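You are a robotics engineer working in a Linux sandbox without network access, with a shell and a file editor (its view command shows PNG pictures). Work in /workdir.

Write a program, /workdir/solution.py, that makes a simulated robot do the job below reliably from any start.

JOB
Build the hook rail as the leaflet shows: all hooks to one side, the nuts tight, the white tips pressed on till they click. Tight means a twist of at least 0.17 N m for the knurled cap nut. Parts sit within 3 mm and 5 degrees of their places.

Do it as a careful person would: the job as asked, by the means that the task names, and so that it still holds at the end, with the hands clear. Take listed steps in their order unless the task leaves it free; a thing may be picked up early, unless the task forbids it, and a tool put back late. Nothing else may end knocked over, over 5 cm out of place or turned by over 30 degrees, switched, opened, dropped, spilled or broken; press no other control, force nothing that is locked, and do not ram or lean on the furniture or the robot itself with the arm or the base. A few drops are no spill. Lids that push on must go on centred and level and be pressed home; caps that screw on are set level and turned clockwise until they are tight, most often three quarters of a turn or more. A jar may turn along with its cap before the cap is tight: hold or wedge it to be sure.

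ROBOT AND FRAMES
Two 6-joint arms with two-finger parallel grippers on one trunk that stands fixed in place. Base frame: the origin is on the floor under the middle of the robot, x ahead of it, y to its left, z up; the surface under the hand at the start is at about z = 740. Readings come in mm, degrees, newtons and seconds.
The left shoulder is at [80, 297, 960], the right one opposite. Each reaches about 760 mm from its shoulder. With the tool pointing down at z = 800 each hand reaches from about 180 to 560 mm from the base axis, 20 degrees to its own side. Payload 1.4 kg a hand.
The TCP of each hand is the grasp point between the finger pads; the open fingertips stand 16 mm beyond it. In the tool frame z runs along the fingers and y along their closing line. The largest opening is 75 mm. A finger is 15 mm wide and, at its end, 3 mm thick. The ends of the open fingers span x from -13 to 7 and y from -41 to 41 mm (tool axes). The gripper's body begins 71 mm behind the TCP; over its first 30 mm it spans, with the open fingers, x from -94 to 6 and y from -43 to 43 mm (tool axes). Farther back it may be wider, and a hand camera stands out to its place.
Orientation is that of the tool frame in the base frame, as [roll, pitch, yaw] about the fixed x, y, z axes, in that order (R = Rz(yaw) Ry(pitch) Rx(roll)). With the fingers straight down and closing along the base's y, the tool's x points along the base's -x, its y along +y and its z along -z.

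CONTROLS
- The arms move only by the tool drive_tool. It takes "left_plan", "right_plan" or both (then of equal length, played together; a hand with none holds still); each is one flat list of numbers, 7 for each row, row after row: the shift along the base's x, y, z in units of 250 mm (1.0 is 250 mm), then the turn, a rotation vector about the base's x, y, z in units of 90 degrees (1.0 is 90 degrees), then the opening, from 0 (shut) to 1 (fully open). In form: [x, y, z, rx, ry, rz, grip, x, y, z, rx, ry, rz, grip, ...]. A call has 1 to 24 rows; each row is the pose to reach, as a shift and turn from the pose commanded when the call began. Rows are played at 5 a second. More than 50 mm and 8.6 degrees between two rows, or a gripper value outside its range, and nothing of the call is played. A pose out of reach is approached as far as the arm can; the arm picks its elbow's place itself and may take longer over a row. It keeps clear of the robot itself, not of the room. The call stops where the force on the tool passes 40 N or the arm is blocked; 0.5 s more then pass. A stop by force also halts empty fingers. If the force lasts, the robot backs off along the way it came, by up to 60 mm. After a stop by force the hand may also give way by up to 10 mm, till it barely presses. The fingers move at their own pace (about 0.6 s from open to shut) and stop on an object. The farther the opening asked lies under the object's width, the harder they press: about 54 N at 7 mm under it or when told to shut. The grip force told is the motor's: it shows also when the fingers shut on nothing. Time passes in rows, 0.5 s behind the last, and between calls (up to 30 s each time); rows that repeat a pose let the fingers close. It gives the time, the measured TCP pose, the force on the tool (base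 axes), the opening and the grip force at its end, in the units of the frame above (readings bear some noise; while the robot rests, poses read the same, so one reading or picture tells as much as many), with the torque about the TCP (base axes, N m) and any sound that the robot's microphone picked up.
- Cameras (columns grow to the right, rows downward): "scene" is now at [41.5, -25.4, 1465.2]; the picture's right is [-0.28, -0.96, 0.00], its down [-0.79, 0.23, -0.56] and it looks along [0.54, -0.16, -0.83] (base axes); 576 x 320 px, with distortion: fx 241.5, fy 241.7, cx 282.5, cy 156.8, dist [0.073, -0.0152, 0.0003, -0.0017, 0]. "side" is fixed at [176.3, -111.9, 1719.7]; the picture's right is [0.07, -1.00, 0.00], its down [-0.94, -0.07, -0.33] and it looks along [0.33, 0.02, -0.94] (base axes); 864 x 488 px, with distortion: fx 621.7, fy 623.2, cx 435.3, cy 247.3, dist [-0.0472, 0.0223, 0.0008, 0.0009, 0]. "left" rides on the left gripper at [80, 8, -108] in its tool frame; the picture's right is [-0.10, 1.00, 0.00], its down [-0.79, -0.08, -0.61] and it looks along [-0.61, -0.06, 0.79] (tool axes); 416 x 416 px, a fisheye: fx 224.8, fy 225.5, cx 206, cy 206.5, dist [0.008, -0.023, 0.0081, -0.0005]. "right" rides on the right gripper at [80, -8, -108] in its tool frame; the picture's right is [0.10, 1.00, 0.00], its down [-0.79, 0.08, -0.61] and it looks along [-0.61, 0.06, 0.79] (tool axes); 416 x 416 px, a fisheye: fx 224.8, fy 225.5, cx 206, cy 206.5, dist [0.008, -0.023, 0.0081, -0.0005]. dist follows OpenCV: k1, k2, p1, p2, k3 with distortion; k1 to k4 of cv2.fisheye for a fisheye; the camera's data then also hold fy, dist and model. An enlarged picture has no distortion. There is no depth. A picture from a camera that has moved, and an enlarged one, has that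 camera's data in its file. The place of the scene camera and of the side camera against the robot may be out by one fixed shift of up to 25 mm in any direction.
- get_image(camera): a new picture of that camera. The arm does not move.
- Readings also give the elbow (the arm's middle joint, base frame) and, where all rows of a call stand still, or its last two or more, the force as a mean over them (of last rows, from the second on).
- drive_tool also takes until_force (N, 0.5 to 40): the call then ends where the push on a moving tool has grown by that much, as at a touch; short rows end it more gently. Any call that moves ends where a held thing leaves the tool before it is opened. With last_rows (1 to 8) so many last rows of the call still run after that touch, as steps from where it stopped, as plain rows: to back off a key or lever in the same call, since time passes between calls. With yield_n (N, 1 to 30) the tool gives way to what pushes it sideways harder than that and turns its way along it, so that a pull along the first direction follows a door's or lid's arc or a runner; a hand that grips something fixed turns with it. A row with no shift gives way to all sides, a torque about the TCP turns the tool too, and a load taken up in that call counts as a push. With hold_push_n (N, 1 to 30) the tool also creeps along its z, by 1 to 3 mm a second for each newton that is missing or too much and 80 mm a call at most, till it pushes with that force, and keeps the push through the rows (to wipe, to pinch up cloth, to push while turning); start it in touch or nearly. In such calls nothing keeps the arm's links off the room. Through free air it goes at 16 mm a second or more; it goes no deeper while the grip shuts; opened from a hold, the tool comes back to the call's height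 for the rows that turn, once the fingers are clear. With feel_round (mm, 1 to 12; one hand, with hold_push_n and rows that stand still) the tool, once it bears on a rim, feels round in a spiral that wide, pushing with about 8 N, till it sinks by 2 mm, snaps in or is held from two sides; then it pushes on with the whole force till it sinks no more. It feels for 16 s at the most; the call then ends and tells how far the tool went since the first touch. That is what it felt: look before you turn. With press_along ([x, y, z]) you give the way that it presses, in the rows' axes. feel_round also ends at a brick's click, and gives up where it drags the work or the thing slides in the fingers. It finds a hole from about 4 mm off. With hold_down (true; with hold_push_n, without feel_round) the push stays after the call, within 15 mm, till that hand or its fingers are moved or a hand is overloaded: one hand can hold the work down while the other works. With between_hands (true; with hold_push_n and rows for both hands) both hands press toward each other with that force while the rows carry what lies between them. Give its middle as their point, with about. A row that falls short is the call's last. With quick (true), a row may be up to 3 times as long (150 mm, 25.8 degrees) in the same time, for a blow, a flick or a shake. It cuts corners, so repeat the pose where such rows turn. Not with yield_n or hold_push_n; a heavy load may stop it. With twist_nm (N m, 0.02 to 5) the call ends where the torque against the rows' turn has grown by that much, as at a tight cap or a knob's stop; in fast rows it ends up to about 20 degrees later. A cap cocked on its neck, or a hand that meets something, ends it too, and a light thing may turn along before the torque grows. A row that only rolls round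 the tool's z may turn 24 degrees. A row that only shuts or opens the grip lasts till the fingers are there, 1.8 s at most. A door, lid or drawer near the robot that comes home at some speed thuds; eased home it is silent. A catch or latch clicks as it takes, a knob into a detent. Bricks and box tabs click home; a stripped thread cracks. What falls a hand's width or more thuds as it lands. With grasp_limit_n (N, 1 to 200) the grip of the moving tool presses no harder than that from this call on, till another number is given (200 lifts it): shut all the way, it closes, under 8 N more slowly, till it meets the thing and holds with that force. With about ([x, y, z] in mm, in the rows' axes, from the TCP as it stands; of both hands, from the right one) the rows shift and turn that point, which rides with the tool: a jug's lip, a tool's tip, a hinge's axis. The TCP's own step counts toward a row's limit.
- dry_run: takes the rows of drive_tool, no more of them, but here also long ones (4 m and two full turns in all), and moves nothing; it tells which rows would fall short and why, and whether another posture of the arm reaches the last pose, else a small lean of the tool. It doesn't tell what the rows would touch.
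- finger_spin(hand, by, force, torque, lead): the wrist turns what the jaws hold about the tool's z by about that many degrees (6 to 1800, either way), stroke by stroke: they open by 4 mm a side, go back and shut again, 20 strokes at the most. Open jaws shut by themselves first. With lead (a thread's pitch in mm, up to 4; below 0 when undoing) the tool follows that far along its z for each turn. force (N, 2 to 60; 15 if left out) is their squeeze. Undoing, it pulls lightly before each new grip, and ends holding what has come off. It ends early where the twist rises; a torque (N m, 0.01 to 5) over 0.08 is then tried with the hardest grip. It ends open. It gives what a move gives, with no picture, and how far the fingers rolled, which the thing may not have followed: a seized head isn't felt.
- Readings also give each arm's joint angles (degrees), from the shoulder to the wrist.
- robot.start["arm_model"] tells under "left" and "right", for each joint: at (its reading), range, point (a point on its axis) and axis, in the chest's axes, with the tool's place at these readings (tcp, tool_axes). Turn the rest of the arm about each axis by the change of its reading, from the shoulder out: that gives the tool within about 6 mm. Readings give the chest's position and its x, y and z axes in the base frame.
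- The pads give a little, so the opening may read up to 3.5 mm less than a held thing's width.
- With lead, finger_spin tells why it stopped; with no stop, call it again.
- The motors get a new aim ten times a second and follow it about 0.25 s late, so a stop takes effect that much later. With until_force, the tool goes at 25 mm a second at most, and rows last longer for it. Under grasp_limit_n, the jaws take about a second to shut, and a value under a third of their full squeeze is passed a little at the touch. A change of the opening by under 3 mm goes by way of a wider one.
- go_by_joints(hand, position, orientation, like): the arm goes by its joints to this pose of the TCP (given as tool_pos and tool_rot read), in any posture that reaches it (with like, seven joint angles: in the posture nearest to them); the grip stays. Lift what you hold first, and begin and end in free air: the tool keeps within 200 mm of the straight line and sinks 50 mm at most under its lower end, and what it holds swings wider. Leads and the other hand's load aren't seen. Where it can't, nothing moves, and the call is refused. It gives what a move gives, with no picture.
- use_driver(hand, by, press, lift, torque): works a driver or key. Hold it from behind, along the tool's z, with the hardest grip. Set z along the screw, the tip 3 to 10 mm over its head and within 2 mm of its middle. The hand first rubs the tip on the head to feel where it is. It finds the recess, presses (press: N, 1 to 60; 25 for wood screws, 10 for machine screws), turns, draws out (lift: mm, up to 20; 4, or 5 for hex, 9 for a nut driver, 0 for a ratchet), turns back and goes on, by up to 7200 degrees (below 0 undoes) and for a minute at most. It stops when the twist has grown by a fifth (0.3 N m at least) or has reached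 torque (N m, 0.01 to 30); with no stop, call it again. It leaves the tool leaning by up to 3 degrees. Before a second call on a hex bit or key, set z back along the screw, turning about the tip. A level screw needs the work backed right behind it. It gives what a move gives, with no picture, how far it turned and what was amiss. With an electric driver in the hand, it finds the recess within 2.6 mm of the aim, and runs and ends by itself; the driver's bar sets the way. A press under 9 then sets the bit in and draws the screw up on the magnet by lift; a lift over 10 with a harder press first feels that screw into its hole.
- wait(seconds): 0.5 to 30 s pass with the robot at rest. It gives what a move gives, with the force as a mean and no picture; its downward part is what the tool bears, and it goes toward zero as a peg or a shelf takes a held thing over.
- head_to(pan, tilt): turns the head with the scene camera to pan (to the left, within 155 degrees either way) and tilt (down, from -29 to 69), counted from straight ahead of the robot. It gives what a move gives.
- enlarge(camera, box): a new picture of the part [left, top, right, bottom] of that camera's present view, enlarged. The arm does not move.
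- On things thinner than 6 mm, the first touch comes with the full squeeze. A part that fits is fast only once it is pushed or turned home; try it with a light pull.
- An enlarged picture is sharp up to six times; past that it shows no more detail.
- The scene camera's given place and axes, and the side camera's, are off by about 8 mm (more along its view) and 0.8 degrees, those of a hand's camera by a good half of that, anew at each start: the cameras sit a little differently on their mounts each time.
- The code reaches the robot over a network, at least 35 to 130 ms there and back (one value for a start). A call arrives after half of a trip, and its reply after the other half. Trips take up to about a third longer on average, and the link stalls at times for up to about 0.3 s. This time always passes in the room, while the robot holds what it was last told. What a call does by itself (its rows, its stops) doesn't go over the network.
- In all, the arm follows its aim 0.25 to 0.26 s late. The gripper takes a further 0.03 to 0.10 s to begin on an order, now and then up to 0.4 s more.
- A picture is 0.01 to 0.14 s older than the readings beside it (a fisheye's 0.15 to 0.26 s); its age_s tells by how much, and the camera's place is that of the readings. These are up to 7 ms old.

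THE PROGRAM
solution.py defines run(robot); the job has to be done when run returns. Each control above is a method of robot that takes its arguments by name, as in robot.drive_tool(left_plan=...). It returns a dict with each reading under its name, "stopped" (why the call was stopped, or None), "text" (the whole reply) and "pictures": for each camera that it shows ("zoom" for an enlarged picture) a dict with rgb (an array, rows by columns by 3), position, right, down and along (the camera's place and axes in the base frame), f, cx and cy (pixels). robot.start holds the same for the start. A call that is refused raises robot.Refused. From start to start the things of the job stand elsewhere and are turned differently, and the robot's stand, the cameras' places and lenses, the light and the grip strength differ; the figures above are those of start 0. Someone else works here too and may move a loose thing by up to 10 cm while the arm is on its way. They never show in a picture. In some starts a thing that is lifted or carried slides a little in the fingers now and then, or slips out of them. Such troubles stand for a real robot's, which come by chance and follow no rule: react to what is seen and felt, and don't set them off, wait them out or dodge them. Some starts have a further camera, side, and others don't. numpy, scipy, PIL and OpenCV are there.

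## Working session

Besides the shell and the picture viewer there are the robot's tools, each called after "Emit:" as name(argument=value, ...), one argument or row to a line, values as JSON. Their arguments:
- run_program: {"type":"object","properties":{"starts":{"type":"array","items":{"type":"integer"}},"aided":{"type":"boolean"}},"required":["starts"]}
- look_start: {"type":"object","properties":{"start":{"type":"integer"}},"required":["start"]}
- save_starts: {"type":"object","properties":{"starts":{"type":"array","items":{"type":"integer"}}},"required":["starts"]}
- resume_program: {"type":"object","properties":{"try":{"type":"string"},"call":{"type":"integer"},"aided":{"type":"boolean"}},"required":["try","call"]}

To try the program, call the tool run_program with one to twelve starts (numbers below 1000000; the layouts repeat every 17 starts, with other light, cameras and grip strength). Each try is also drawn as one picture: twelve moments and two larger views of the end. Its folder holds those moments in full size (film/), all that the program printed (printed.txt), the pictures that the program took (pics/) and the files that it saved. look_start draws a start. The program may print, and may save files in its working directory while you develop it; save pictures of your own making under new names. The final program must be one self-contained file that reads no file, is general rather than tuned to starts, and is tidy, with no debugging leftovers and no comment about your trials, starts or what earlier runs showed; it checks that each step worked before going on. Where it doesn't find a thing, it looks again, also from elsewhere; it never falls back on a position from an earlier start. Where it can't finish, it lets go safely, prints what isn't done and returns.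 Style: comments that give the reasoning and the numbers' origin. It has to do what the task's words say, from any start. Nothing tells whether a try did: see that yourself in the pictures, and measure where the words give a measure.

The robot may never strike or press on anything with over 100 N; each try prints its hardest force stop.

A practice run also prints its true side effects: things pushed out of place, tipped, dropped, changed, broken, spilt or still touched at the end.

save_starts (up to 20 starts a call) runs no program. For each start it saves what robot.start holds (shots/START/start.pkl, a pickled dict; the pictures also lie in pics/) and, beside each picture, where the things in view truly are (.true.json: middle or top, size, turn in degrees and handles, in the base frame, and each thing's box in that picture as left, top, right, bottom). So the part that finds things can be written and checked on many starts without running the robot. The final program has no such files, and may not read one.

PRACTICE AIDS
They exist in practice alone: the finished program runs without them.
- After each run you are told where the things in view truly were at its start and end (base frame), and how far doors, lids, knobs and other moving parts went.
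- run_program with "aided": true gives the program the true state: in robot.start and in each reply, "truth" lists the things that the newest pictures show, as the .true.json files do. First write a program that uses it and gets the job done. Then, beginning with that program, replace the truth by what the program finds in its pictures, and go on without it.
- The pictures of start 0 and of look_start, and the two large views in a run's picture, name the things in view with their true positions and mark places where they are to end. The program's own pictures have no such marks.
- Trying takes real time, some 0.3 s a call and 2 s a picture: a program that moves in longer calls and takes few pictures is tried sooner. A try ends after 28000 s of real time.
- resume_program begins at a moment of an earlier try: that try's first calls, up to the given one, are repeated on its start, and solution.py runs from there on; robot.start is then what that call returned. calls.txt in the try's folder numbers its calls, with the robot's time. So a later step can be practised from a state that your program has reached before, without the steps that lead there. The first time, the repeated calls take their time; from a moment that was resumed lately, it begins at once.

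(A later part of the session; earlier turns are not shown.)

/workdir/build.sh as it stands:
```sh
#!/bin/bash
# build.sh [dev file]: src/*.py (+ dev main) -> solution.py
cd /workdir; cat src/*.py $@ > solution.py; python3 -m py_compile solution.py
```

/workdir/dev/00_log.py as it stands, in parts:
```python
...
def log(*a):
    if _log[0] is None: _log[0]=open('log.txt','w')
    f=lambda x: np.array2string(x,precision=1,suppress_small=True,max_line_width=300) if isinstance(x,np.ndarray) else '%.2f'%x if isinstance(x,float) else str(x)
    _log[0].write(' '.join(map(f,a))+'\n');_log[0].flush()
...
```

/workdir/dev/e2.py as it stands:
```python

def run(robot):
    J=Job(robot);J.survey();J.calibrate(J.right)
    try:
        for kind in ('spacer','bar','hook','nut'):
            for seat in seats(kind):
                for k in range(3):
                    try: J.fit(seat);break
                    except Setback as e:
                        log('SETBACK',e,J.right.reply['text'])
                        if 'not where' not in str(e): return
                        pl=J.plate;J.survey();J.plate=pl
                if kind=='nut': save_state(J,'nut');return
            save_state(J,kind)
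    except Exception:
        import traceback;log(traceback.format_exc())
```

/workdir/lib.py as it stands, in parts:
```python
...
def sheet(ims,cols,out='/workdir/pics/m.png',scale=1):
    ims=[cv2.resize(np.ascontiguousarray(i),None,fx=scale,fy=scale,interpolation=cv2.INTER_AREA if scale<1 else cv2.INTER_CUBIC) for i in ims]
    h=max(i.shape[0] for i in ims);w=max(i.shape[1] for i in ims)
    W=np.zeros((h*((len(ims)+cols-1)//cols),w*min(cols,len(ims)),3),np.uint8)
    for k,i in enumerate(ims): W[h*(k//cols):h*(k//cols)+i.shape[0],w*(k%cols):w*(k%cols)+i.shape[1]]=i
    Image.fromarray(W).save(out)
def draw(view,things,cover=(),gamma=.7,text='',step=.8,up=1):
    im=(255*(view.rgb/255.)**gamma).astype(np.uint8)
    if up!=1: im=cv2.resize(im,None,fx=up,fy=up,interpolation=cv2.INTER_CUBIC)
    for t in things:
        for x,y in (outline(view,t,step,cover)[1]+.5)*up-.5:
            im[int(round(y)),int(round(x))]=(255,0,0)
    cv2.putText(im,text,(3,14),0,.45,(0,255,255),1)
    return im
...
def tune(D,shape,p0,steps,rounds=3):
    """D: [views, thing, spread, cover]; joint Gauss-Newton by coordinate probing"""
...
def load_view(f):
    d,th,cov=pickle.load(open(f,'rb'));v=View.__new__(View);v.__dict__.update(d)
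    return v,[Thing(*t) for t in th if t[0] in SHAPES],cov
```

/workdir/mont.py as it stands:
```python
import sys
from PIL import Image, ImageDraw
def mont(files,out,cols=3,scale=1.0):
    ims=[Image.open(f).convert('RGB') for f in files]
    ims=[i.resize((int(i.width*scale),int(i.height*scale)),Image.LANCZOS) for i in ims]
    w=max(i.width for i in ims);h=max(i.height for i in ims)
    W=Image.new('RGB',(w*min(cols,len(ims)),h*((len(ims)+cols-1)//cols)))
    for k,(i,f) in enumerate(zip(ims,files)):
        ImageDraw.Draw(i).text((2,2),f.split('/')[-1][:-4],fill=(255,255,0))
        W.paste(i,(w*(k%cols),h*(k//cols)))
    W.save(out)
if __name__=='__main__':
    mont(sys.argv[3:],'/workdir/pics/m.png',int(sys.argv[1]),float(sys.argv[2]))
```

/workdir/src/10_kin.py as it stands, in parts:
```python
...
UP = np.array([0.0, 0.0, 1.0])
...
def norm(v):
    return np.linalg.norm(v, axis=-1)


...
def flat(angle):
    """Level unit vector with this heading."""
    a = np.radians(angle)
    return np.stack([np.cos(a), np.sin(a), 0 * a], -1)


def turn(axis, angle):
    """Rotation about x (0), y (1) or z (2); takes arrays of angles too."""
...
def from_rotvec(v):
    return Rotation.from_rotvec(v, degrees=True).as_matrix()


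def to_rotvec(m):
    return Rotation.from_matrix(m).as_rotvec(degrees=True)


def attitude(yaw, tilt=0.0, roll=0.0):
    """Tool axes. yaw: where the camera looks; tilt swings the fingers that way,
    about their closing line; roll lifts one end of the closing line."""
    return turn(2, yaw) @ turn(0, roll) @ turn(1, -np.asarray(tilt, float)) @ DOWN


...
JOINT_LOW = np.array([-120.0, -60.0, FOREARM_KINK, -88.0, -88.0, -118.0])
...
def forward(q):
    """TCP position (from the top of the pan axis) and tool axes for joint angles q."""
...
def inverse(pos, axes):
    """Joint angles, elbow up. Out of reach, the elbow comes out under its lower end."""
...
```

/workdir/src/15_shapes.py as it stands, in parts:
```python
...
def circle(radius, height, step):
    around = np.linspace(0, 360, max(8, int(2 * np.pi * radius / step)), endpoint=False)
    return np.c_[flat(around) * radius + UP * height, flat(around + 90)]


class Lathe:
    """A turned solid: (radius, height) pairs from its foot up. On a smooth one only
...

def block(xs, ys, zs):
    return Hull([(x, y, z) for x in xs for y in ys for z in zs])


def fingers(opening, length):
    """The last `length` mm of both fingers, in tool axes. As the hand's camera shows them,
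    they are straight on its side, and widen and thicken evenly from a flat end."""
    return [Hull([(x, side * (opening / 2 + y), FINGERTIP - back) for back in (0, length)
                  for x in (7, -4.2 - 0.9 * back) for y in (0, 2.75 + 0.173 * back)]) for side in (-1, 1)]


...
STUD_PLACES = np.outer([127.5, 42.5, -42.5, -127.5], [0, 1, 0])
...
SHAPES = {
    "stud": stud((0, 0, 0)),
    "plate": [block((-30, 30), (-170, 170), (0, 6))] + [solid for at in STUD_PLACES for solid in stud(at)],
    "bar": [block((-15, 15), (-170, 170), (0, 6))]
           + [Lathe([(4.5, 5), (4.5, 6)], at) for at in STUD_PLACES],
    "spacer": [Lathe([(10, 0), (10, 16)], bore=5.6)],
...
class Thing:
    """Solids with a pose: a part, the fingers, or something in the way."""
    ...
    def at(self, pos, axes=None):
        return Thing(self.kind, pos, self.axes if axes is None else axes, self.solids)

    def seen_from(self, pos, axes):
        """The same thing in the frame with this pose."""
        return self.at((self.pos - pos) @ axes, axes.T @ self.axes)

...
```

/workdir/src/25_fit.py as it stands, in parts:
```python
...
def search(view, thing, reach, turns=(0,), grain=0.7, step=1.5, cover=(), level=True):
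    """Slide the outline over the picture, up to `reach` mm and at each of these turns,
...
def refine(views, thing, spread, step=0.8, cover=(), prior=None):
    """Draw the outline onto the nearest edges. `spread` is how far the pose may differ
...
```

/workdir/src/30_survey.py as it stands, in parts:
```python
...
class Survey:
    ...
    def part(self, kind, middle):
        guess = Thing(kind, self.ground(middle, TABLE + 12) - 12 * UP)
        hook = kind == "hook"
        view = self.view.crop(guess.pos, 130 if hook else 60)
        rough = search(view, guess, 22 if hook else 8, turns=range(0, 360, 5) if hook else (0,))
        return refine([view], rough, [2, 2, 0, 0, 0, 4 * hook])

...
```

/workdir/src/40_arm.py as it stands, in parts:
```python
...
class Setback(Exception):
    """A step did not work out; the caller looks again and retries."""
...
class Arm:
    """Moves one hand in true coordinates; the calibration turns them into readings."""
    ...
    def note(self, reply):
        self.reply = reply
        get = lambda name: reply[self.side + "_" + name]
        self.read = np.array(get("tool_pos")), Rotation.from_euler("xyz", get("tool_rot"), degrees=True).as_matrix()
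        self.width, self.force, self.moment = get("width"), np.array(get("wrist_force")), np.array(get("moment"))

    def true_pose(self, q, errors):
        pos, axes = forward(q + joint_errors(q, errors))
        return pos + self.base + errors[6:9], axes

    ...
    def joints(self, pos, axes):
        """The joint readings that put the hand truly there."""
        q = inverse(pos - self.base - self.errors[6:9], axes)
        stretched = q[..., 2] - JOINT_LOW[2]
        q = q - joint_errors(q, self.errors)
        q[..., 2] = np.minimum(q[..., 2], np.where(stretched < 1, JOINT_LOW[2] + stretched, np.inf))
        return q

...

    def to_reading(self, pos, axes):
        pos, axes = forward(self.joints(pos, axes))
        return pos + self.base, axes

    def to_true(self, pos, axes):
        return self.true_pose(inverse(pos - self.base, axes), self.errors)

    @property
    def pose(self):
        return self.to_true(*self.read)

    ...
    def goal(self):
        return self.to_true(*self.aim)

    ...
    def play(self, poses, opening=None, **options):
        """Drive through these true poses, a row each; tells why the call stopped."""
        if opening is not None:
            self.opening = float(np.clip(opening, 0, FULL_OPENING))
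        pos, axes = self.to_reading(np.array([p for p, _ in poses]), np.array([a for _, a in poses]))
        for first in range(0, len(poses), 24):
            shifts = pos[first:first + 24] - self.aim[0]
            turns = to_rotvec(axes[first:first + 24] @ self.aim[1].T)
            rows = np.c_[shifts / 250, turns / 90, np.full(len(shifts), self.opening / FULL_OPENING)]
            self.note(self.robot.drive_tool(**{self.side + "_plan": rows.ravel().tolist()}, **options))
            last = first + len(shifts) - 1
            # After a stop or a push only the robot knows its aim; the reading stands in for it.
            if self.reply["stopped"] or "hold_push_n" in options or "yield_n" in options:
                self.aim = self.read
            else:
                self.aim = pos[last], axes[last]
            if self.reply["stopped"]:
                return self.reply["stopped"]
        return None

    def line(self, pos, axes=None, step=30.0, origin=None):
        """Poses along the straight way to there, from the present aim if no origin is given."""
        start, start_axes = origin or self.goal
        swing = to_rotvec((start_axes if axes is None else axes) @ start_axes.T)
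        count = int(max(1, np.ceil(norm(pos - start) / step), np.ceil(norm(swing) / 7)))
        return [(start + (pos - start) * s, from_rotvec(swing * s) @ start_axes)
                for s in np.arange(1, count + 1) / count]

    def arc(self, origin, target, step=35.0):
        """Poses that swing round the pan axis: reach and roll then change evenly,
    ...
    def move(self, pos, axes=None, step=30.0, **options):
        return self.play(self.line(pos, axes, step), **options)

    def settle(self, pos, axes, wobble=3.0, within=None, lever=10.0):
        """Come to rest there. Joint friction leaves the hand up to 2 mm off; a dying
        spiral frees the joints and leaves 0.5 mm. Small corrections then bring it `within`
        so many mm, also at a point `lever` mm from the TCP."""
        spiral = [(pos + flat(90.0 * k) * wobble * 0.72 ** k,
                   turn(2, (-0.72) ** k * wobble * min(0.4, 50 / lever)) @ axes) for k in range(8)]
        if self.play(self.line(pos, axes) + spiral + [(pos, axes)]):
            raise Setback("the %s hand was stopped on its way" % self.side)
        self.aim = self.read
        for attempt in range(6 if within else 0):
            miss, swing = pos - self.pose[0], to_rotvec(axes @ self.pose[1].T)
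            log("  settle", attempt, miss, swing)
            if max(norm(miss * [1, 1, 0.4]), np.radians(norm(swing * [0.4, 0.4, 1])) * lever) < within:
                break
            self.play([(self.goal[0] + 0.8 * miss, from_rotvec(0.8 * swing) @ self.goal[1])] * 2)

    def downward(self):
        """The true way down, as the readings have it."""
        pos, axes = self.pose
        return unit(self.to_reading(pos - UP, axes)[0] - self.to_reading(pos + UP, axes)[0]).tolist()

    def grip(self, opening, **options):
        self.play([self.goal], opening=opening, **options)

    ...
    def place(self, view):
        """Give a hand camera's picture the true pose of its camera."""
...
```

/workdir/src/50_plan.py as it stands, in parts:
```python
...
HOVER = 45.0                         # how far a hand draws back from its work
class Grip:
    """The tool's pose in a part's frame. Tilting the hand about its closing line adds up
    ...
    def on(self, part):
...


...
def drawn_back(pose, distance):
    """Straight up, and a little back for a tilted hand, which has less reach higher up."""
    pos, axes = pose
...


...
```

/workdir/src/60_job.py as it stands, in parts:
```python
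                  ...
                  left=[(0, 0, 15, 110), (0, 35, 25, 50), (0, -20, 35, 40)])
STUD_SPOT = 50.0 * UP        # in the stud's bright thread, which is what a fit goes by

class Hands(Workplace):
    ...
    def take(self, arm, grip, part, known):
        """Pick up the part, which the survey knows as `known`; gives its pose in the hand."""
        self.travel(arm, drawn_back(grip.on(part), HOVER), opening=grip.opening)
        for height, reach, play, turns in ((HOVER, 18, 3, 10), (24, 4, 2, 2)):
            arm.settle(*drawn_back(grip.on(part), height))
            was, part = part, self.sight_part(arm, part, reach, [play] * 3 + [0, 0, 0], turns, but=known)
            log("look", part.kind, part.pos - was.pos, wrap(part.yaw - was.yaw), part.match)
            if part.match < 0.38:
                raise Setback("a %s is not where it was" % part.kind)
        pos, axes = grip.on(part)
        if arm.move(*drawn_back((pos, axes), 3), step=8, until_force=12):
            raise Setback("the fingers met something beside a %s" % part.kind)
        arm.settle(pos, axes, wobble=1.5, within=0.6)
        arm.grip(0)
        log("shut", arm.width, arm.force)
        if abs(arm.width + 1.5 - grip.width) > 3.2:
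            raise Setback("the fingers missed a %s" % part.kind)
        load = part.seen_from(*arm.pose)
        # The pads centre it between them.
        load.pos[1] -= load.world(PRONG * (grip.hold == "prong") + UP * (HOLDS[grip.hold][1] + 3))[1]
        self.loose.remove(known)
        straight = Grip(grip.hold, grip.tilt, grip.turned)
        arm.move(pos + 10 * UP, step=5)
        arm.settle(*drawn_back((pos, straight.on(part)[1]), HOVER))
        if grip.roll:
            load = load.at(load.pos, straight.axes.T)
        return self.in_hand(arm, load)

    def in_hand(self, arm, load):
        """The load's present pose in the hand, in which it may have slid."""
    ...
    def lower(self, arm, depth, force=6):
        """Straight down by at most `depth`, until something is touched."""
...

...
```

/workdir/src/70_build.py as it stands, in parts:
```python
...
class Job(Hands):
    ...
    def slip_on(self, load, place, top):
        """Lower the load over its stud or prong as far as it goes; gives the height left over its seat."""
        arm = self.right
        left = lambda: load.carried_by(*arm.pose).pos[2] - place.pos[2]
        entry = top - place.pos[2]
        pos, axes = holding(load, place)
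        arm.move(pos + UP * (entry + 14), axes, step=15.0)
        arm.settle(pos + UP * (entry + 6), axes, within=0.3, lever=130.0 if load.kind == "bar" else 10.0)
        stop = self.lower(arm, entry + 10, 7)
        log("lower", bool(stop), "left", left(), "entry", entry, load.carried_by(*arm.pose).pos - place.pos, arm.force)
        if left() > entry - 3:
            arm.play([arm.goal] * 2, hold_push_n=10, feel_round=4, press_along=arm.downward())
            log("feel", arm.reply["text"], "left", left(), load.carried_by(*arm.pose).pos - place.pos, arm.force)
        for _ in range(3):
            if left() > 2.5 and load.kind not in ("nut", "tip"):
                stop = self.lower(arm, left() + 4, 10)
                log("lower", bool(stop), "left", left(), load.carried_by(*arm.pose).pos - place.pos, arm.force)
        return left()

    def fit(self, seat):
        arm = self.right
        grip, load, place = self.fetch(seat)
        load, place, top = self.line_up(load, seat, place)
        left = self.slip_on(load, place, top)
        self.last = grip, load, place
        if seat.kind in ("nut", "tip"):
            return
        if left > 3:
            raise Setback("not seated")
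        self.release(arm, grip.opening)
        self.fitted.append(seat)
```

```bash
cd /workdir && tail -62 runs/009_start3/log.txt | grep "^look\|^held\|^seat\|settle\|^shut" | cut -c1-200; ls runs/009_start3/*.jpg | tail -16; python3 mont.py 5 0.7 $(ls runs/009_start3/*.jpg | tail -15)
```

```text
  settle 2 [1.5 0.9 0.9] [ 0.1 -0.3 -0. ]
  settle 3 [ 0.   0.2 -0.8] [ 0.  -0.1 -0. ]
shut 29.40 [0.6 0.7 1.9]
held 29.40 [1.6 0.1 0.1] [ 0.4 -0.2  0. ] 0.91
held 29.40 [ 1.5 -0.1 -0.6] [ 0.1 -0.9  0.2] 0.76
seat [ 0.3  0.4 -0.5] [0.1 0.7 0.2] 0.87
  settle 0 [-0.8 -2.  -1.6] [-0.2  0.2  0.2]
  settle 1 [-0.1  0.3 -0.3] [-0.1  0.   0.3]
  settle 2 [-0.5 -0.1 -0.9] [ 0.  -0.1  0.1]
  settle 3 [-0.1  0.2 -0.6] [ 0.  -0.1  0.1]
  settle 4 [0.7 0.  0.3] [ 0.  -0.2 -0. ]
  settle 5 [0.6 0.9 0.4] [ 0.1 -0.2 -0. ]
runs/009_start3/v048_spacer.jpg
runs/009_start3/v049_stud.jpg
runs/009_start3/v050_plate.jpg
runs/009_start3/v051_plate.jpg
runs/009_start3/v052_plate.jpg
runs/009_start3/v053_bar.jpg
runs/009_start3/v054_bar.jpg
runs/009_start3/v055_bar.jpg
runs/009_start3/v056_bar.jpg
runs/009_start3/v057_bar.jpg
runs/009_start3/v058_bar.jpg
runs/009_start3/v059_bar.jpg
runs/009_start3/v060_bar.jpg
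runs/009_start3/v061_bar.jpg
runs/009_start3/v062_bar.jpg
runs/009_start3/v063_plate.jpg
```

View /workdir/pics/m.png

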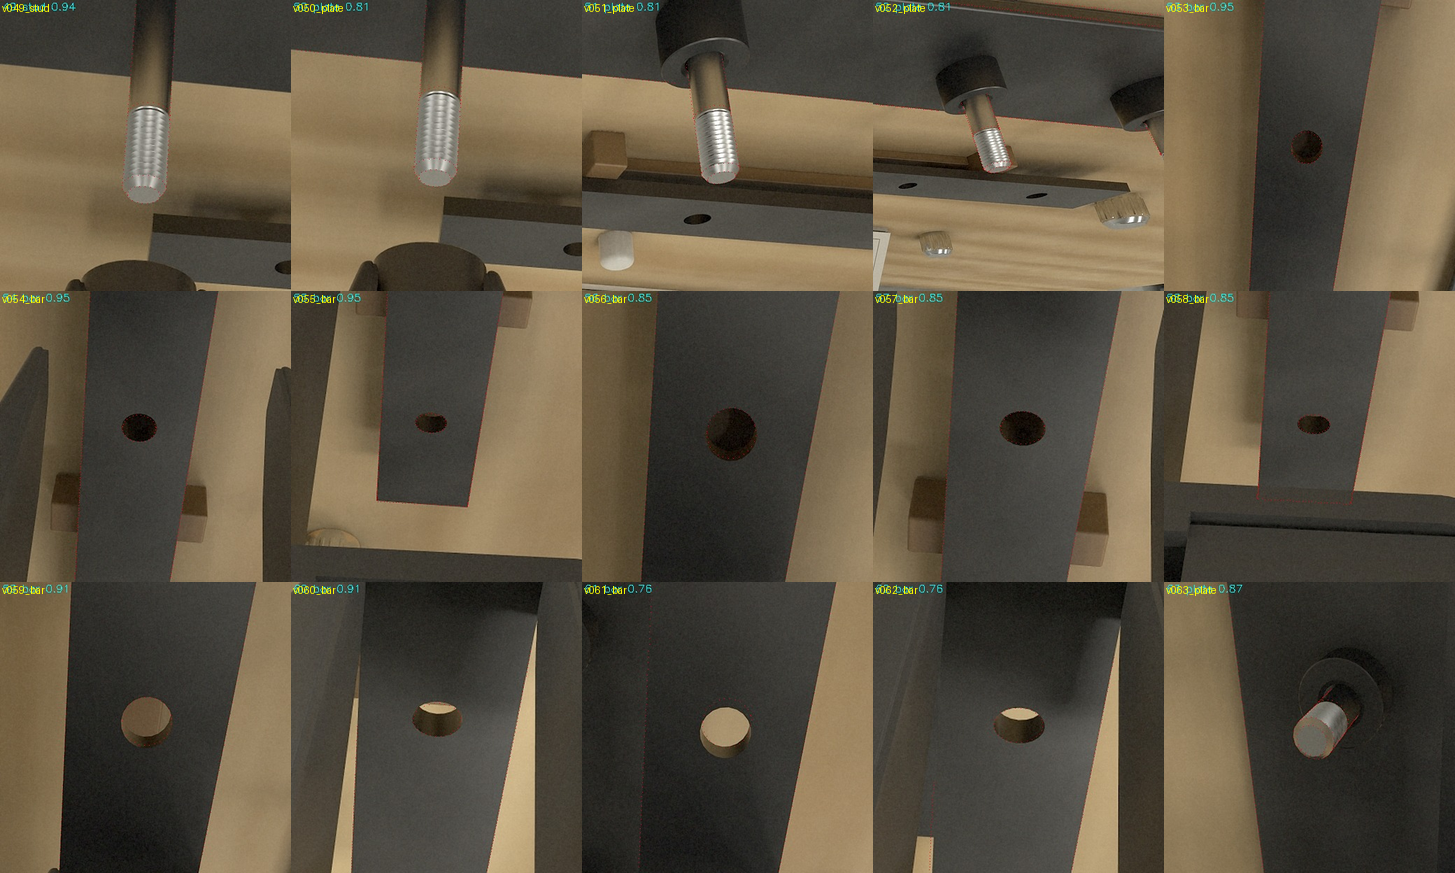

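```bash
cd /workdir && grep -h "settle" runs/009_start1/log.txt | cut -c3-80 | head -48; grep -n "feel_round" runs/009_start3/calls.txt | cut -c1-200; tail -7 runs/009_start3/calls.txt | cut -c1-150
```

```text
settle 0 [ 0.2 -0.5 -0.6] [-0.   0.1 -0.2]
settle 0 [ 0.1  0.3 -0.4] [-0.1 -0.  -0. ]
settle 1 [ 0.1  0.3 -0.4] [-0.1 -0.  -0. ]
settle 2 [ 0.1  0.3 -0.4] [-0.1 -0.  -0. ]
settle 3 [ 0.2  0.3 -0.4] [-0.1 -0.  -0. ]
settle 4 [-0.5 -0.4  0.2] [-0.1 -0.  -0. ]
settle 5 [-0.7 -0.9 -0.5] [ 0.  -0.1 -0.1]
settle 0 [-0.3 -2.2 -0.5] [-0.2  0.4  0.1]
settle 1 [ 0.2 -0.   0.3] [-0.2  0.   0.3]
settle 0 [ 0.   0.1 -0.2] [-0.3 -0.1  0.2]
settle 0 [-1.9 -0.6 -1.1] [-0.   0.   0.2]
settle 1 [-0.  -0.5  0.9] [ 0.1 -0.   0.2]
settle 0 [1.2 0.3 0.9] [-0.2 -0.1 -0.1]
settle 1 [-1.2 -0.2 -1.2] [-0.2  0.2 -0.2]
settle 2 [ 0.2  0.3 -0.5] [-0.2 -0.  -0.1]
settle 3 [ 0.2 -0.3  0. ] [ 0.1 -0.   0.1]
settle 4 [0.2 0.1 0.4] [ 0.  -0.1  0.2]
settle 0 [-1.2 -0.1 -1.6] [-0.2  0.4  0.2]
settle 1 [1.7 1.  1.2] [ 0.1 -0.   0.1]
settle 2 [-0.9 -1.2 -3.4] [-0.3  0.5  0.1]
settle 3 [-1.  -0.5 -0.2] [ 0.1 -0.  -0.1]
settle 4 [0.5 0.5 1.7] [ 0.1 -0.2 -0.1]
settle 5 [-0.1 -0.7 -1.2] [ 0.1 -0.  -0.1]
settle 0 [ 0.9  0.3 -0.4] [0.1 0.  0.1]
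settle 1 [ 0.2 -0.4 -0.4] [ 0.  0. -0.]
settle 2 [ 0.3 -0.3 -0.2] [ 0.  0. -0.]
settle 3 [-0.8  0.6 -0. ] [0.  0.  0.1]
settle 4 [-0.6  0.6  0. ] [ 0.  -0.1  0.1]
settle 5 [1.1 0.2 0.7] [ 0.1 -0.4  0.1]
settle 0 [1.8 1.  1.8] [ 0.  -0.3  0.1]
settle 1 [-1.6 -0.7 -1.2] [-0.2  0.1  0.1]
settle 2 [ 1.5 -0.2  0.8] [ 0.1 -0.2 -0.1]
settle 3 [-1.  -0.6 -0.6] [ 0.   0.1 -0. ]
settle 4 [0.4 0.7 0.3] [ 0.1 -0.1 -0. ]
settle 5 [0.6 0.3 0.3] [ 0.1 -0.2 -0. ]
settle 0 [-0.2  1.1 -0.1] [0.2 0.1 0.1]
settle 1 [-0.1 -0.6 -0.3] [ 0.2  0.1 -0.2]
settle 2 [-0.2 -0.3 -0.2] [ 0.2  0.1 -0.1]
settle 3 [ 0.3 -0.3 -0.3] [-0.  -0.2  0. ]
settle 4 [-0.   0.4 -0.1] [-0.  -0.2  0.1]
settle 5 [-0.   0.3 -0.1] [-0.  -0.2  0.1]
203 310.9 s drive_tool
204 311.9 s drive_tool
205 313.2 s drive_tool
206 330.4 s drive_tool
207 331.7 s drive_tool
208 332.9 s drive_tool
209 334.1 s drive_tool
```

```bash
cd /workdir && python3 - <<'EOF'
s=open('src/40_arm.py').read()
a=s.index("    def to_reading(self");b=s.index("    def to_true(self")
s=s[:a]+'''    def to_reading(self, pos, axes):
        q = self.joints(pos, axes)
        q[..., 2] = np.maximum(q[..., 2], JOINT_LOW[2] + 3)      # out of reach: the nearest posture
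        (read, read_axes), (true, true_axes) = forward(q), self.true_pose(q, self.errors)
        return pos + read + self.base - true, read_axes @ np.swapaxes(true_axes, -1, -2) @ axes

'''+s[b:]
open('src/40_arm.py','w').write(s)
EOF
cat > dev/e3.py <<'EOF'

def run(robot):
    import pickle
    A=Arm(robot,'right');D=[]
    def rec(tag): D.append((tag,A.reply['time_s'],A.aim,A.read,A.force.copy()))
    P=np.array([440,-150,830.]);ax=attitude(15)
    A.play(A.arc(A.goal,(P,ax)));rec('arrive')
    for k in range(3): A.note(robot.wait(seconds=.5));rec('wait')
    for k in range(3): A.play([A.goal]);rec('still')
    for e in (flat(20.),flat(110.),UP):
        for k in list(range(1,9))+list(range(7,-9,-1))+list(range(-7,1)):
            A.play([(P+e*.4*k,ax)]*2);rec('step')
    rng=np.random.default_rng(1)
    for mode in range(4):
      for k in range(6):
        Q=P+rng.normal(size=3)*[15,15,3];A.move(Q+UP*14,step=15);rec('m%d far'%mode)
        if mode==0: rows=[(Q+UP*z,ax) for z in (12,10,8,6)]
        elif mode==1: rows=[(Q+UP*(14-i)+flat(90.*i)*3*.72**i,ax) for i in range(9)]
        elif mode==2: rows=[(Q+UP*6+flat(90.*i)*3*.72**i,ax) for i in range(8)]+[(Q+UP*6,ax)]
        else: rows=[(Q+UP*6+(flat(110.)+UP)*4*(-.8)**i+flat(20.)*4*.8**i*(1,1,-1,-1)[i%4],ax) for i in range(14)]+[(Q+UP*6,ax)]
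        A.play(rows);rec('m%d near'%mode)
        A.move(Q,step=3,until_force=7);rec('m%d down'%mode)
    pickle.dump(D,open('d.pkl','wb'))
EOF
./build.sh dev/00_log.py dev/e3.py
```

```text
(no output)
```

Emit:
run_program(
  starts=[1],
)

```text
start 1: the program ran to its end; ended at 217 s after 175 calls; force stops 0; side effects: none; picture: runs/010_start1/film.png
truly, at the start (base frame, mm): wall plate middle [407.0, -201.0, 768.0], turned -89.0 degrees; face bar middle [483.0, -127.0, 757.0], turned -89.0 degrees; rail spacer middle [433.0, 20.0, 748.0], turned -17.0 degrees; rail hook middle [242.0, -442.0, 760.0], turned 63.0 degrees; rail spacer middle [548.0, -53.0, 748.0], turned -172.0 degrees; rail hook middle [492.0, -555.0, 760.0], turned -179.0 degrees; rail spacer middle [303.0, 52.0, 748.0], turned -90.0 degrees; rail hook middle [408.0, -443.0, 760.0], turned 168.0 degrees; rail spacer middle [470.0, 80.0, 748.0], turned 111.0 degrees; rail hook middle [239.0, -350.0, 760.0], turned -34.0 degrees; knurled cap nut middle [241.0, -71.0, 751.0], turned 38.0 degrees; hook tip middle [295.0, -113.0, 748.0], turned -74.0 degrees; knurled cap nut middle [600.0, 71.0, 751.0], turned -148.0 degrees; hook tip middle [190.0, -32.0, 748.0], turned -166.0 degrees; knurled cap nut middle [380.0, 220.0, 751.0], turned 11.0 degrees; hook tip middle [221.0, -525.0, 748.0], turned -110.0 degrees
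truly, at the end (base frame, mm): wall plate middle [407.0, -201.0, 768.0], turned -89.0 degrees; face bar middle [483.0, -127.0, 757.0], turned -89.0 degrees; rail spacer middle [433.0, 20.0, 748.0], turned -17.0 degrees; rail hook middle [242.0, -442.0, 760.0], turned 63.0 degrees; rail spacer middle [548.0, -53.0, 748.0], turned -172.0 degrees; rail hook middle [492.0, -555.0, 760.0], turned -179.0 degrees; rail spacer middle [303.0, 52.0, 748.0], turned -90.0 degrees; rail hook middle [408.0, -443.0, 760.0], turned 168.0 degrees; rail spacer middle [470.0, 80.0, 748.0], turned 111.0 degrees; rail hook middle [239.0, -350.0, 760.0], turned -34.0 degrees; knurled cap nut middle [241.0, -71.0, 751.0], turned 38.0 degrees; hook tip middle [295.0, -113.0, 748.0], turned -74.0 degrees; knurled cap nut middle [600.0, 71.0, 751.0], turned -148.0 degrees; hook tip middle [190.0, -32.0, 748.0], turned -166.0 degrees; knurled cap nut middle [380.0, 220.0, 751.0], turned 11.0 degrees; hook tip middle [221.0, -525.0, 748.0], turned -110.0 degrees
```

```bash
cd /workdir && cat > t.py <<'EOF'
from lib import *
D=pickle.load(open('runs/010_start1/d.pkl','rb'))
B=np.array([60,-300,960.])
R=turn(2,20.)
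for i,(tag,t,aim,read,f) in enumerate(D):
    dq=inverse(read[0]-B,read[1])-inverse(aim[0]-B,aim[1])
    if tag=='step' and i%2: continue
    if 'far' in tag: continue
    print(tag[:7],((aim[0]-[440,-150,830])@R).round(1) if tag=='step' else '',((read[0]-aim[0])@R).round(1),(dq*100).round().astype(int))
EOF
python3 t.py
```

```text
arrive  [-0.5 -0.4  1. ] [-16 -10  -3  21  21 -24]
wait  [-0.5 -0.4  1. ] [-16 -10  -3  21  21 -24]
wait  [-0.4 -0.4  1. ] [-17  -8  -7  23  21 -23]
wait  [-0.3 -0.3  1. ] [-15  -7  -9  24  21 -25]
still  [-0.2 -0.3  1. ] [-16  -5 -13  26  21 -24]
still  [-0.2 -0.3  1. ] [-16  -5 -13  26  21 -24]
still  [-0.2 -0.3  0.9] [-16  -4 -12  24  21 -24]
step [ 0.8 -0.   0. ] [-0.3 -0.3  0.6] [-15 -14  11   1  20 -25]
step [ 1.6 -0.   0. ] [1.3 0.2 1.3] [ -7   0 -33  12  18 -23]
step [ 2.4 -0.   0. ] [0.4 0.4 1.2] [ -5 -12  -8   8  19 -25]
step [ 3.2 -0.   0. ] [ 0.7 -0.   0.4] [-11   1 -13   0  19 -29]
step [ 2.4 -0.   0. ] [1.5 0.4 0.6] [ -5  18 -49  18  19 -25]
step [ 1.6 -0.   0. ] [2.2 0.4 0.5] [ -5  36 -78  30  19 -25]
step [ 0.8 -0.   0. ] [-0.6  0.2 -1.3] [ -5  36 -25  29  14 -25]
step [0. 0. 0.] [-1.   0.1 -1.2] [ -8  35 -24  38  15 -22]
step [-0.8  0.   0. ] [-1.4  0.5 -1.4] [ -2  28  -8  29  15 -28]
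step [-1.6 -0.   0. ] [-0.7  0.5 -1.4] [ -1  45 -39  42  15 -19]
step [-2.4  0.   0. ] [-0.3  0.2 -1.7] [ -6  56 -51  43  15 -24]
step [-3.2  0.  -0. ] [-1.   0.4 -1.2] [ -4  35 -25  38  15 -26]
step [-2.4  0.   0. ] [-1.8  0.7 -1.2] [  2  17   8  24  15 -21]
step [-1.6 -0.   0. ] [-1.4  0.2 -0.2] [ -4  -2  14  17  13 -26]
step [-0.8  0.   0. ] [0.3 0.2 0.6] [ -8 -10   1  -4  19 -22]
step [0. 0. 0.] [0.8 0.  1.1] [ -9 -13  -6  -3  18 -21]
step [0.  0.8 0. ] [1.3 0.1 0.7] [ -7   2 -24   0  18 -13]
step [-0.   1.6  0. ] [ 1.3 -0.6  0.9] [-16   1 -28   4  18  -4]
step [0.  2.4 0. ] [ 1.6 -0.1  0.9] [ -8   8 -40   9  18   8]
step [0.  3.2 0. ] [ 1.4 -0.3  0.6] [-11  16 -44  16  19  11]
step [0.  2.4 0. ] [1.3 0.1 0.6] [ -7  15 -43  16  19  -3]
step [-0.   1.6  0. ] [0.9 0.8 0.4] [  3   6 -22   4  19 -13]
step [0.  0.8 0. ] [0.8 0.9 0.5] [  2  14 -37  21  20 -22]
step [0. 0. 0.] [1.7 0.6 0.7] [ -3  23 -59  24  19 -27]
step [ 0.  -0.8  0. ] [1.4 0.7 0.5] [ -1  16 -42  14  19 -29]
step [ 0.  -1.6  0. ] [ 1.3 -0.1  0.2] [-13  26 -52  23  20 -27]
step [-0.  -2.4  0. ] [1.3 0.7 0.3] [ -3  26 -53  25  20 -37]
step [ 0.  -3.2  0. ] [1.3 1.5 0.3] [  7  26 -54  26  20 -47]
step [-0.  -2.4  0. ] [-0.3  0.5 -0.6] [ -1  17 -13  15  12 -29]
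step [ 0.  -1.6  0. ] [-0.3  0.1 -0.4] [ -6  15 -13  17  12 -24]
step [ 0.  -0.8  0. ] [-0.6  0.6 -0.6] [  2  20 -17  25  13 -12]
step [0. 0. 0.] [-0.5 -0.2 -0.5] [ -9  22 -21  28  13  -1]
step [0.  0.  0.8] [-0.4 -0.2 -1.3] [ -8  30 -18  16  13  -2]
step [0.  0.  1.6] [-0.6 -0.2 -1.8] [ -8  18  14 -13  12  -2]
step [0.  0.  2.4] [ 0.2 -0.4 -1.7] [-11  25  -3 -13  11  -9]
step [0.  0.  3.2] [ 0.3  0.2 -2.3] [ -6  31   0 -24  21  -4]
step [0.  0.  2.4] [ 0.3  0.2 -1.4] [ -6  25 -10  -7  21  -4]
step [0.  0.  1.6] [ 0.2 -0.2 -0.6] [ -8  19 -19   8  11  -2]
step [0.  0.  0.8] [-0.3  0.4 -0.5] [  0  17 -15  17  12 -10]
step [0. 0. 0.] [ 0.2 -0.1  0.3] [ -6  12 -26  23  11  -4]
step [-0.   0.  -0.8] [0.2 0.2 0.7] [ -3   8 -29  30  11  -7]
step [ 0.   0.  -1.6] [0.2 0.2 1. ] [ -3   6 -33  36  11  -7]
step [-0.   0.  -2.4] [0.2 0.3 1. ] [ -4   7 -34  35  21  -6]
step [ 0.   0.  -3.2] [0.1 0.4 1.6] [  0   1 -38  46  11 -10]
step [-0.   0.  -2.4] [0.  0.4 0.9] [  0   4 -27  32  11 -10]
step [ 0.   0.  -1.6] [ 0.7 -0.1  0.7] [-10   9 -33  22  20   0]
step [-0.   0.  -0.8] [-0.3  0.1 -0.2] [ -4  15 -18  22  12  -6]
step [0. 0. 0.] [ 0.   0.1 -0.9] [-4 17 -7 -1 11 -6]
m0 near  [-0.1  0.5  1.3] [ -1  -2 -24  34  21  11]
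m0 down  [-0.9  0.5  1.3] [  2   2 -29  55  14  -2]
m0 near  [-0.4  0.   1.7] [ -1 -11 -19  38  11  21]
m0 down  [-0.1  0.5  1.8] [  5 -16 -15  29  10  15]
m0 near  [-0.1  1.2  0.8] [ 10   1 -19  27  11 -20]
m0 down  [0.7 1.1 1. ] [ 10  -2 -22  13   9 -20]
m0 near  [0.6 0.9 1.5] [  9   7 -46  39   0 -29]
m0 down  [0.5 0.9 2.1] [  9 -12 -28  31  -1 -29]
m0 near  [0.4 0.1 1.6] [  2  -2 -35  37   0   8]
m0 down  [ 0.3 -0.3  2.4] [ -3 -23 -20  33  -1   3]
m0 near  [-0.4  0.7  1.3] [  7  -7 -16  33   1 -17]
m0 down  [-0.2  0.5  1.9] [  5 -18 -11  29   0 -15]
m1 near  [-0.7  0.5  1.3] [  9 -24  11  13   0  11]
m1 down  [0.3 1.1 0.9] [ 16   2 -24  22   0   4]
m1 near  [-0.4 -0.1  1.2] [ -5  -9 -10  27  11   5]
m1 down  [-0.4 -0.1  0.7] [-5 -6 -4 18 11  5]
m1 near  [-0.4  0.5  1.5] [  7 -12 -15  38   1  -7]
m1 down  [-0.5  0.8  1.4] [ 12 -23   2  20   0 -12]
m1 near  [-0.6  0.   1.5] [  1 -25   8  17   0   9]
m1 down  [-0.6  0.8  1.9] [ 12 -28   4  24   0   8]
m1 near  [-0.1  0.2  1.8] [  4 -13 -19  32 -10 -24]
m1 down  [-0.5  0.3  1.2] [  4  -9 -10  30  -9 -24]
m1 near  [-0.7  0.3  1.3] [  4 -14  -2  26   1   6]
m1 down  [-0.5  0.6  1.2] [  9  -6 -14  31   1  11]
m2 near  [-0.4  0.2  0.2] [  3   1  -4  14  -9 -23]
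m2 down  [-0.6  1.1  2.5] [ 14 -32  -3  36   0 -14]
m2 near  [ 0.3  0.1 -0.7] [  2  23 -23  10   1   8]
m2 down  [-0.6  0.4  1.3] [  7 -25  12  13   0   3]
m2 near  [-0.   0.5 -0.8] [ 8 15 -6  1  1 12]
m2 down  [-0.4  0.3  1.9] [  6 -24  -3  27   0  14]
m2 near  [-0.8  0.6 -1.2] [ 8 11 12 -3  2  2]
m2 down  [-0.4  0.8  0.7] [ 12 -13   7   6   0  -2]
m2 near  [-2.2 -0.1 -1.7] [ 0 -1 48 -7  5 20]
m2 down  [-0.6  0.5  2. ] [  8 -27   2  25   0  12]
m2 near  [-0.4  0.1 -0.5] [  1  14 -10  15   3   9]
m2 down  [-0.3  0.1  1.7] [  3  -9 -23  42   1  17]
m3 near  [-0.7  0.4 -0.2] [ 9 -4 15  0 -9 -9]
m3 down  [-0.2  0.6  2.8] [ 11 -34  -6  30 -11 -11]
m3 near  [-0.2  0.5 -0.4] [ 10   8  -4   6  -9 -10]
m3 down  [-0.4  0.1  1.2] [  4  -8 -14  32  -9  -4]
m3 near  [-0.3 -0.2 -0.2] [-3  4 -2  8  1  3]
m3 down  [-0.4  0.7  2.1] [ 10 -24  -7  31   0   0]
m3 near  [ 0.1  0.4 -1. ] [ 5 19 -8 -2  1 -5]
m3 down  [-0.8  0.4  0.7] [  5 -13   8  15   1  -5]
m3 near  [0.2 0.5 0.5] [ 7 -8  0 -2 -1  3]
m3 down  [0.1 0.4 1.3] [  6  -6 -20  27   0   4]
m3 near  [-0.2  0.1 -0.1] [ 2  7 -9 11  1  8]
m3 down  [-0.8  0.2  2. ] [  5 -21  -6  38   1  15]
```

```bash
cd /workdir && cat > t.py <<'EOF'
from lib import *
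D=[]
for s in (0,1,3):
    fs=sorted(glob.glob(f'runs/009_start{s}/v*_plate.pkl'))[1:]
    G={}
    for f in fs:
        v,th,cov=load_view(f);G.setdefault(tuple(v.pos.round(1)),[[],th[0],[1,1,1,.3,.3,.3],[Thing(k,p,a) for k,p,a,_ in cov if k in SHAPES]+[Thing('f',*v.tool,fingers(19,80))]])[0].append(v)
    D+=[g for g in G.values() if len(g[0])>1]
print(len(D))
shape=lambda p:[block((-p[0],p[0]),(-170,170),(p[1],p[2]))]+[so for at in STUD_PLACES for so in [Lathe([(4,p[2]),(4,p[3])],at,smooth=True),Lathe([(4,p[3]),(4,54.4),(2.9,56)],at)]]
D=D[::2]
for top in (5,6,7,8,9):
    S=shape([30,top-6,top,38.7]);print(top,np.mean([getattr(refine(e[0],refine(e[0],Thing('plate',e[1].pos,e[1].axes,S),[2,2,2,.3,.3,.3],cover=e[3]),e[2],cover=e[3]),'soft',0) for e in D]).round(4),flush=True)
ims=[]
for e in D[:2]:
    for v in e[0][:2]: ims.append(draw(v,[e[1]],e[3],gamma=.5))
sheet(ims,4,scale=.9)
EOF
time python3 t.py
```

```text
11
5 0.5016
6 0.5272
7 0.5149
8 0.4534
9 0.3446
real	1m24.909s
user	1m19.078s
sys	0m5.883s
```

View /workdir/pics/m.png

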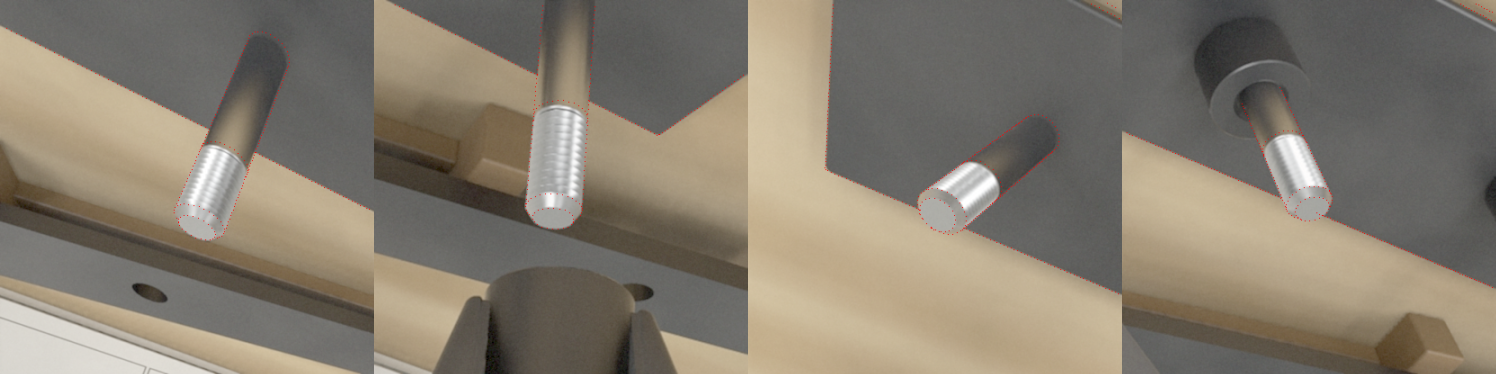

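```bash
cd /workdir
python3 - <<'EOF'
s=open('src/15_shapes.py').read()
s=s.replace('''def block(xs, ys, zs):''','''class Drilled:
    """A flat solid with upright holes through it."""

    def __init__(self, solid, places, radius):
        self.solid, self.places, self.radius = solid, places, radius

    def gap(self, points):
        to_hole = norm(points[..., None, :2] - self.places[:, :2]).min(-1)
        return np.maximum(self.solid.gap(points), self.radius - to_hole)

    def edges(self, eye, step):
        # The rims are drawn closer than the long edges, since they alone tell the lengthwise place.
        rims = [circle(self.radius, z, step / 2) + np.r_[place, 0, 0, 0]
                for z in np.unique(self.solid.corners[:, 2]) for place in self.places]
        return np.concatenate([self.solid.edges(eye, step)] + rims)


def block(xs, ys, zs):''')
s=s.replace('''    "bar": [block((-15, 15), (-170, 170), (0, 6))]
           + [Lathe([(4.5, 5), (4.5, 6)], at) for at in STUD_PLACES],''','''    "bar": [Drilled(block((-15, 15), (-170, 170), (0, 6)), STUD_PLACES, 4.5)],''')
open('src/15_shapes.py','w').write(s)

s=open('src/40_arm.py').read()
a=s.index("            last = first + len(shifts) - 1");b=s.index("    def line(self")
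s=s[:a]+'''            way = np.r_[[self.aim[0]], pos[first:first + 24]]
            self.aim = way[-1], axes[first + len(shifts) - 1]
            if "hold_push_n" in options or "yield_n" in options:
                self.aim = self.read                  # the robot has moved its aim by itself
            elif self.reply["stopped"]:
                # The aim stays on the rows' line, as far along as the tool got.
                along = np.linspace(way[:-1], way[1:], 20, axis=1).reshape(-1, 3)
                self.aim = along[norm(along - self.read[0]).argmin()], self.aim[1]
                if norm(self.aim[0] - self.read[0]) > 4 or np.ptp(turns, axis=0).max() > 2:
                    self.aim = self.read
            if self.reply["stopped"]:
                return self.reply["stopped"]
        return None

'''+s[b:]
a=s.index("    def settle(self");b=s.index("    def downward(self")
s=s[:a]+'''    def settle(self, pos, axes):
        """Come to rest there. Joint friction leaves the hand up to 2 mm off; a dying
        spiral frees the joints and leaves 0.5 mm."""
        spiral = [(pos + flat(90.0 * k) * 3 * 0.72 ** k, turn(2, (-0.72) ** k) @ axes) for k in range(7)]
        if self.play(self.line(pos, axes) + spiral + [(pos, axes)]):
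            raise Setback("the %s hand was stopped on its way" % self.side)
        # What is left is partly chance, and partly sag or a wrong idea of the robot's aim.
        miss, swing = self.read[0] - self.aim[0], to_rotvec(self.read[1] @ self.aim[1].T)
        share = 0.3 if norm(miss) < 3 and norm(swing) < 1 else 0.9
        self.aim = self.aim[0] + share * miss, from_rotvec(share * swing) @ self.aim[1]
        log("  settle", miss, swing)

    def sink(self, pos, axes):
        """Come down to there in stages, each of which takes out the sideways miss of the
        one before. Small steps from rest would only stick and slip."""
        self.settle(pos + 10 * UP, axes)
        trim = np.zeros(3)
        for height in (5, 0):
            self.move(pos + trim + height * UP, axes, step=2.5)
            miss = (pos - self.pose[0]) * [1, 1, 0]
            log("  sink", pos + height * UP - self.pose[0], to_rotvec(axes @ self.pose[1].T))
            trim += 0.6 * miss
        return trim

'''+s[b:]
open('src/40_arm.py','w').write(s)

s=open('src/60_job.py').read()
s=s.replace('''        if arm.move(*drawn_back((pos, axes), 3), step=8, until_force=12):
            raise Setback("the fingers met something beside a %s" % part.kind)
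        arm.settle(pos, axes, wobble=1.5, within=0.6)
        arm.grip(0)
        log("shut", arm.width, arm.force)
''','''        if arm.play(arm.line(pos + 12 * UP, axes, 6.0) + arm.line(pos - TRAIL * UP, axes, 4.0, (pos + 12 * UP, axes)),
                    until_force=12):
            if arm.pose[0][2] > pos[2] + 3:
                raise Setback("the fingers met something beside a %s" % part.kind)
            arm.move(arm.goal[0] + 2.5 * UP)
        arm.grip(0)
        log("shut", arm.width, arm.force, arm.pose[0] - pos)
''')
s=s.replace('''        straight = Grip(grip.hold, grip.tilt, grip.turned)
        arm.move(pos + 10 * UP, step=5)
        arm.settle(*drawn_back((pos, straight.on(part)[1]), HOVER))
        if grip.roll:
            load = load.at(load.pos, straight.axes.T)
        return self.in_hand(arm, load)
''','''        arm.play(arm.line(pos + 12 * UP, step=5.0) + arm.line(*drawn_back((pos, axes), HOVER), 15.0, (pos + 12 * UP, axes)))
        if grip.roll:
            load = load.at(load.pos, Grip(grip.hold, grip.tilt, grip.turned).axes.T)
        return self.in_hand(arm, load)
''')
s=s.replace('''STUD_SPOT =''','''TRAIL = 1.3                  # how far over its aim a hand ends that comes down
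STUD_SPOT =''')
open('src/60_job.py','w').write(s)

s=open('src/70_build.py').read()
s=s.replace('''        arm.move(pos + UP * (entry + 14), axes, step=15.0)
        arm.settle(pos + UP * (entry + 6), axes, within=0.3, lever=130.0 if load.kind == "bar" else 10.0)
        stop = self.lower(arm, entry + 10, 7)
''','''        trim = arm.sink(pos + UP * (entry + 5), axes)
        stop = arm.move(pos + trim - 5 * UP, axes, step=4.0, until_force=8)
''')
s=s.replace('log("feel", arm.reply["text"], ','log("feel", arm.reply["text"].split("\\n")[-4:-3], arm.reply["stopped"], ')
s=s.replace("if left > 3:","if left > 6:")
open('src/70_build.py','w').write(s)
EOF
sed -i "s/log('SETBACK',e,J.right.reply\['text'\])/log('SETBACK',e,J.right.reply['stopped'])/" dev/e2.py
cat > t.py <<'EOF'
from lib import *
ims=[]
for pair in ((59,60),(61,62)):
    L=[load_view(f'runs/009_start3/v0{n}_bar.pkl') for n in pair];V=[l[0] for l in L];b=L[0][1][0];cov=[Thing('f',*V[0].tool,fingers(29.4,80))]
    r=search(V[0],b,5,grain=.5,cover=cov,level=False);r=refine(V,r,[2,2,2,2,2,1],cover=cov);r=refine(V,r,[2,2,2,2,2,1],cover=cov)
    print((r.pos-b.pos).round(2),to_rotvec(r.axes@b.axes.T).round(2),r.match,r.seen_from(*V[0].tool).pos.round(2))
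    ims+=[draw(v,[r],cov,gamma=.5)[100:300,100:300] for v in V]
sheet(ims,4,scale=1.5)
EOF
python3 t.py;./build.sh dev/00_log.py dev/e2.py
```

```text
[-0.16  0.53 -0.26] [-0.18  1.82  0.02] 0.8956158663883089 [ 2.2   0.2  14.19]
[0.02 2.06 0.39] [ 0.58  1.02 -0.11] 0.6658823529411765 [ 2.21 -0.11 12.93]
```

View /workdir/pics/m.png

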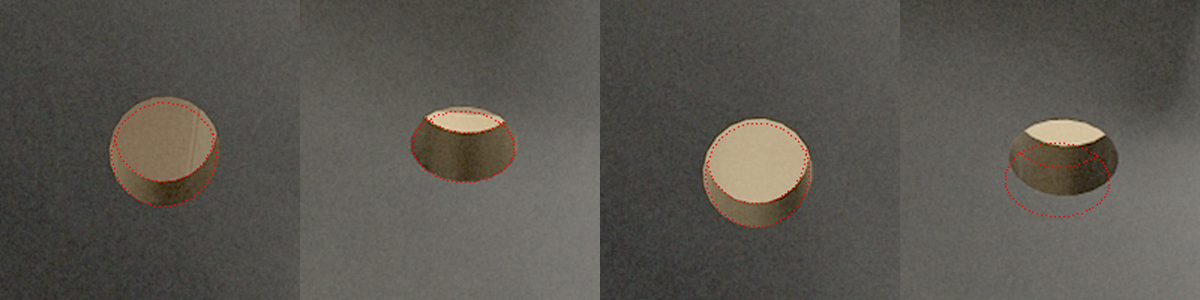

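```bash
cd /workdir && cat > t.py <<'EOF'
from lib import *
D=[]
for s in (0,1,3):
    G={}
    for f in sorted(glob.glob(f'runs/009_start{s}/v*_bar.pkl')):
        v,th,cov=load_view(f);G.setdefault(tuple(v.pos.round(1)),[[],th[0],[2,2,2,2,2,1],[Thing('f',*v.tool,fingers(29.4 if th[0].pos[2]>770 else 44,80))]])[0].append(v)
    g=list(G.values())[:3]
    for e in g: e[0]=e[0][:2]
    D+=g
shape=lambda p:[Drilled(block((-p[0],p[0]),(-170,170),(0,p[1])),STUD_PLACES,p[2])]
D=D[1:3]+D[3:5]+D[-2:]
print(len(D))
p=tune(D,shape,[15,6,4.8],[.1,.2,.1],2)
ims=[]
for e in D[:6]:
    print(e[1].match,to_rotvec(e[1].axes)[:2].round(1))
    for v in e[0][:2]: ims.append(draw(v,[e[1]],e[3],gamma=.5)[120:300,120:300])
sheet(ims,6,scale=1.2)
EOF
time python3 t.py
```

```text
6
0 [15.   6.   4.7] 0.7059
1 [15.    5.89  4.7 ] 0.7079
0.8997214484679665 [-0.2 -4.3]
0.9581464872944694 [0.7 0.5]
0.9537037037037037 [0.6 0.9]
0.9876543209876543 [0.6 1.1]
0.9672131147540983 [0.  0.9]
0.9897540983606558 [0.2 1.2]
real	1m16.579s
user	1m5.784s
sys	0m8.713s
```

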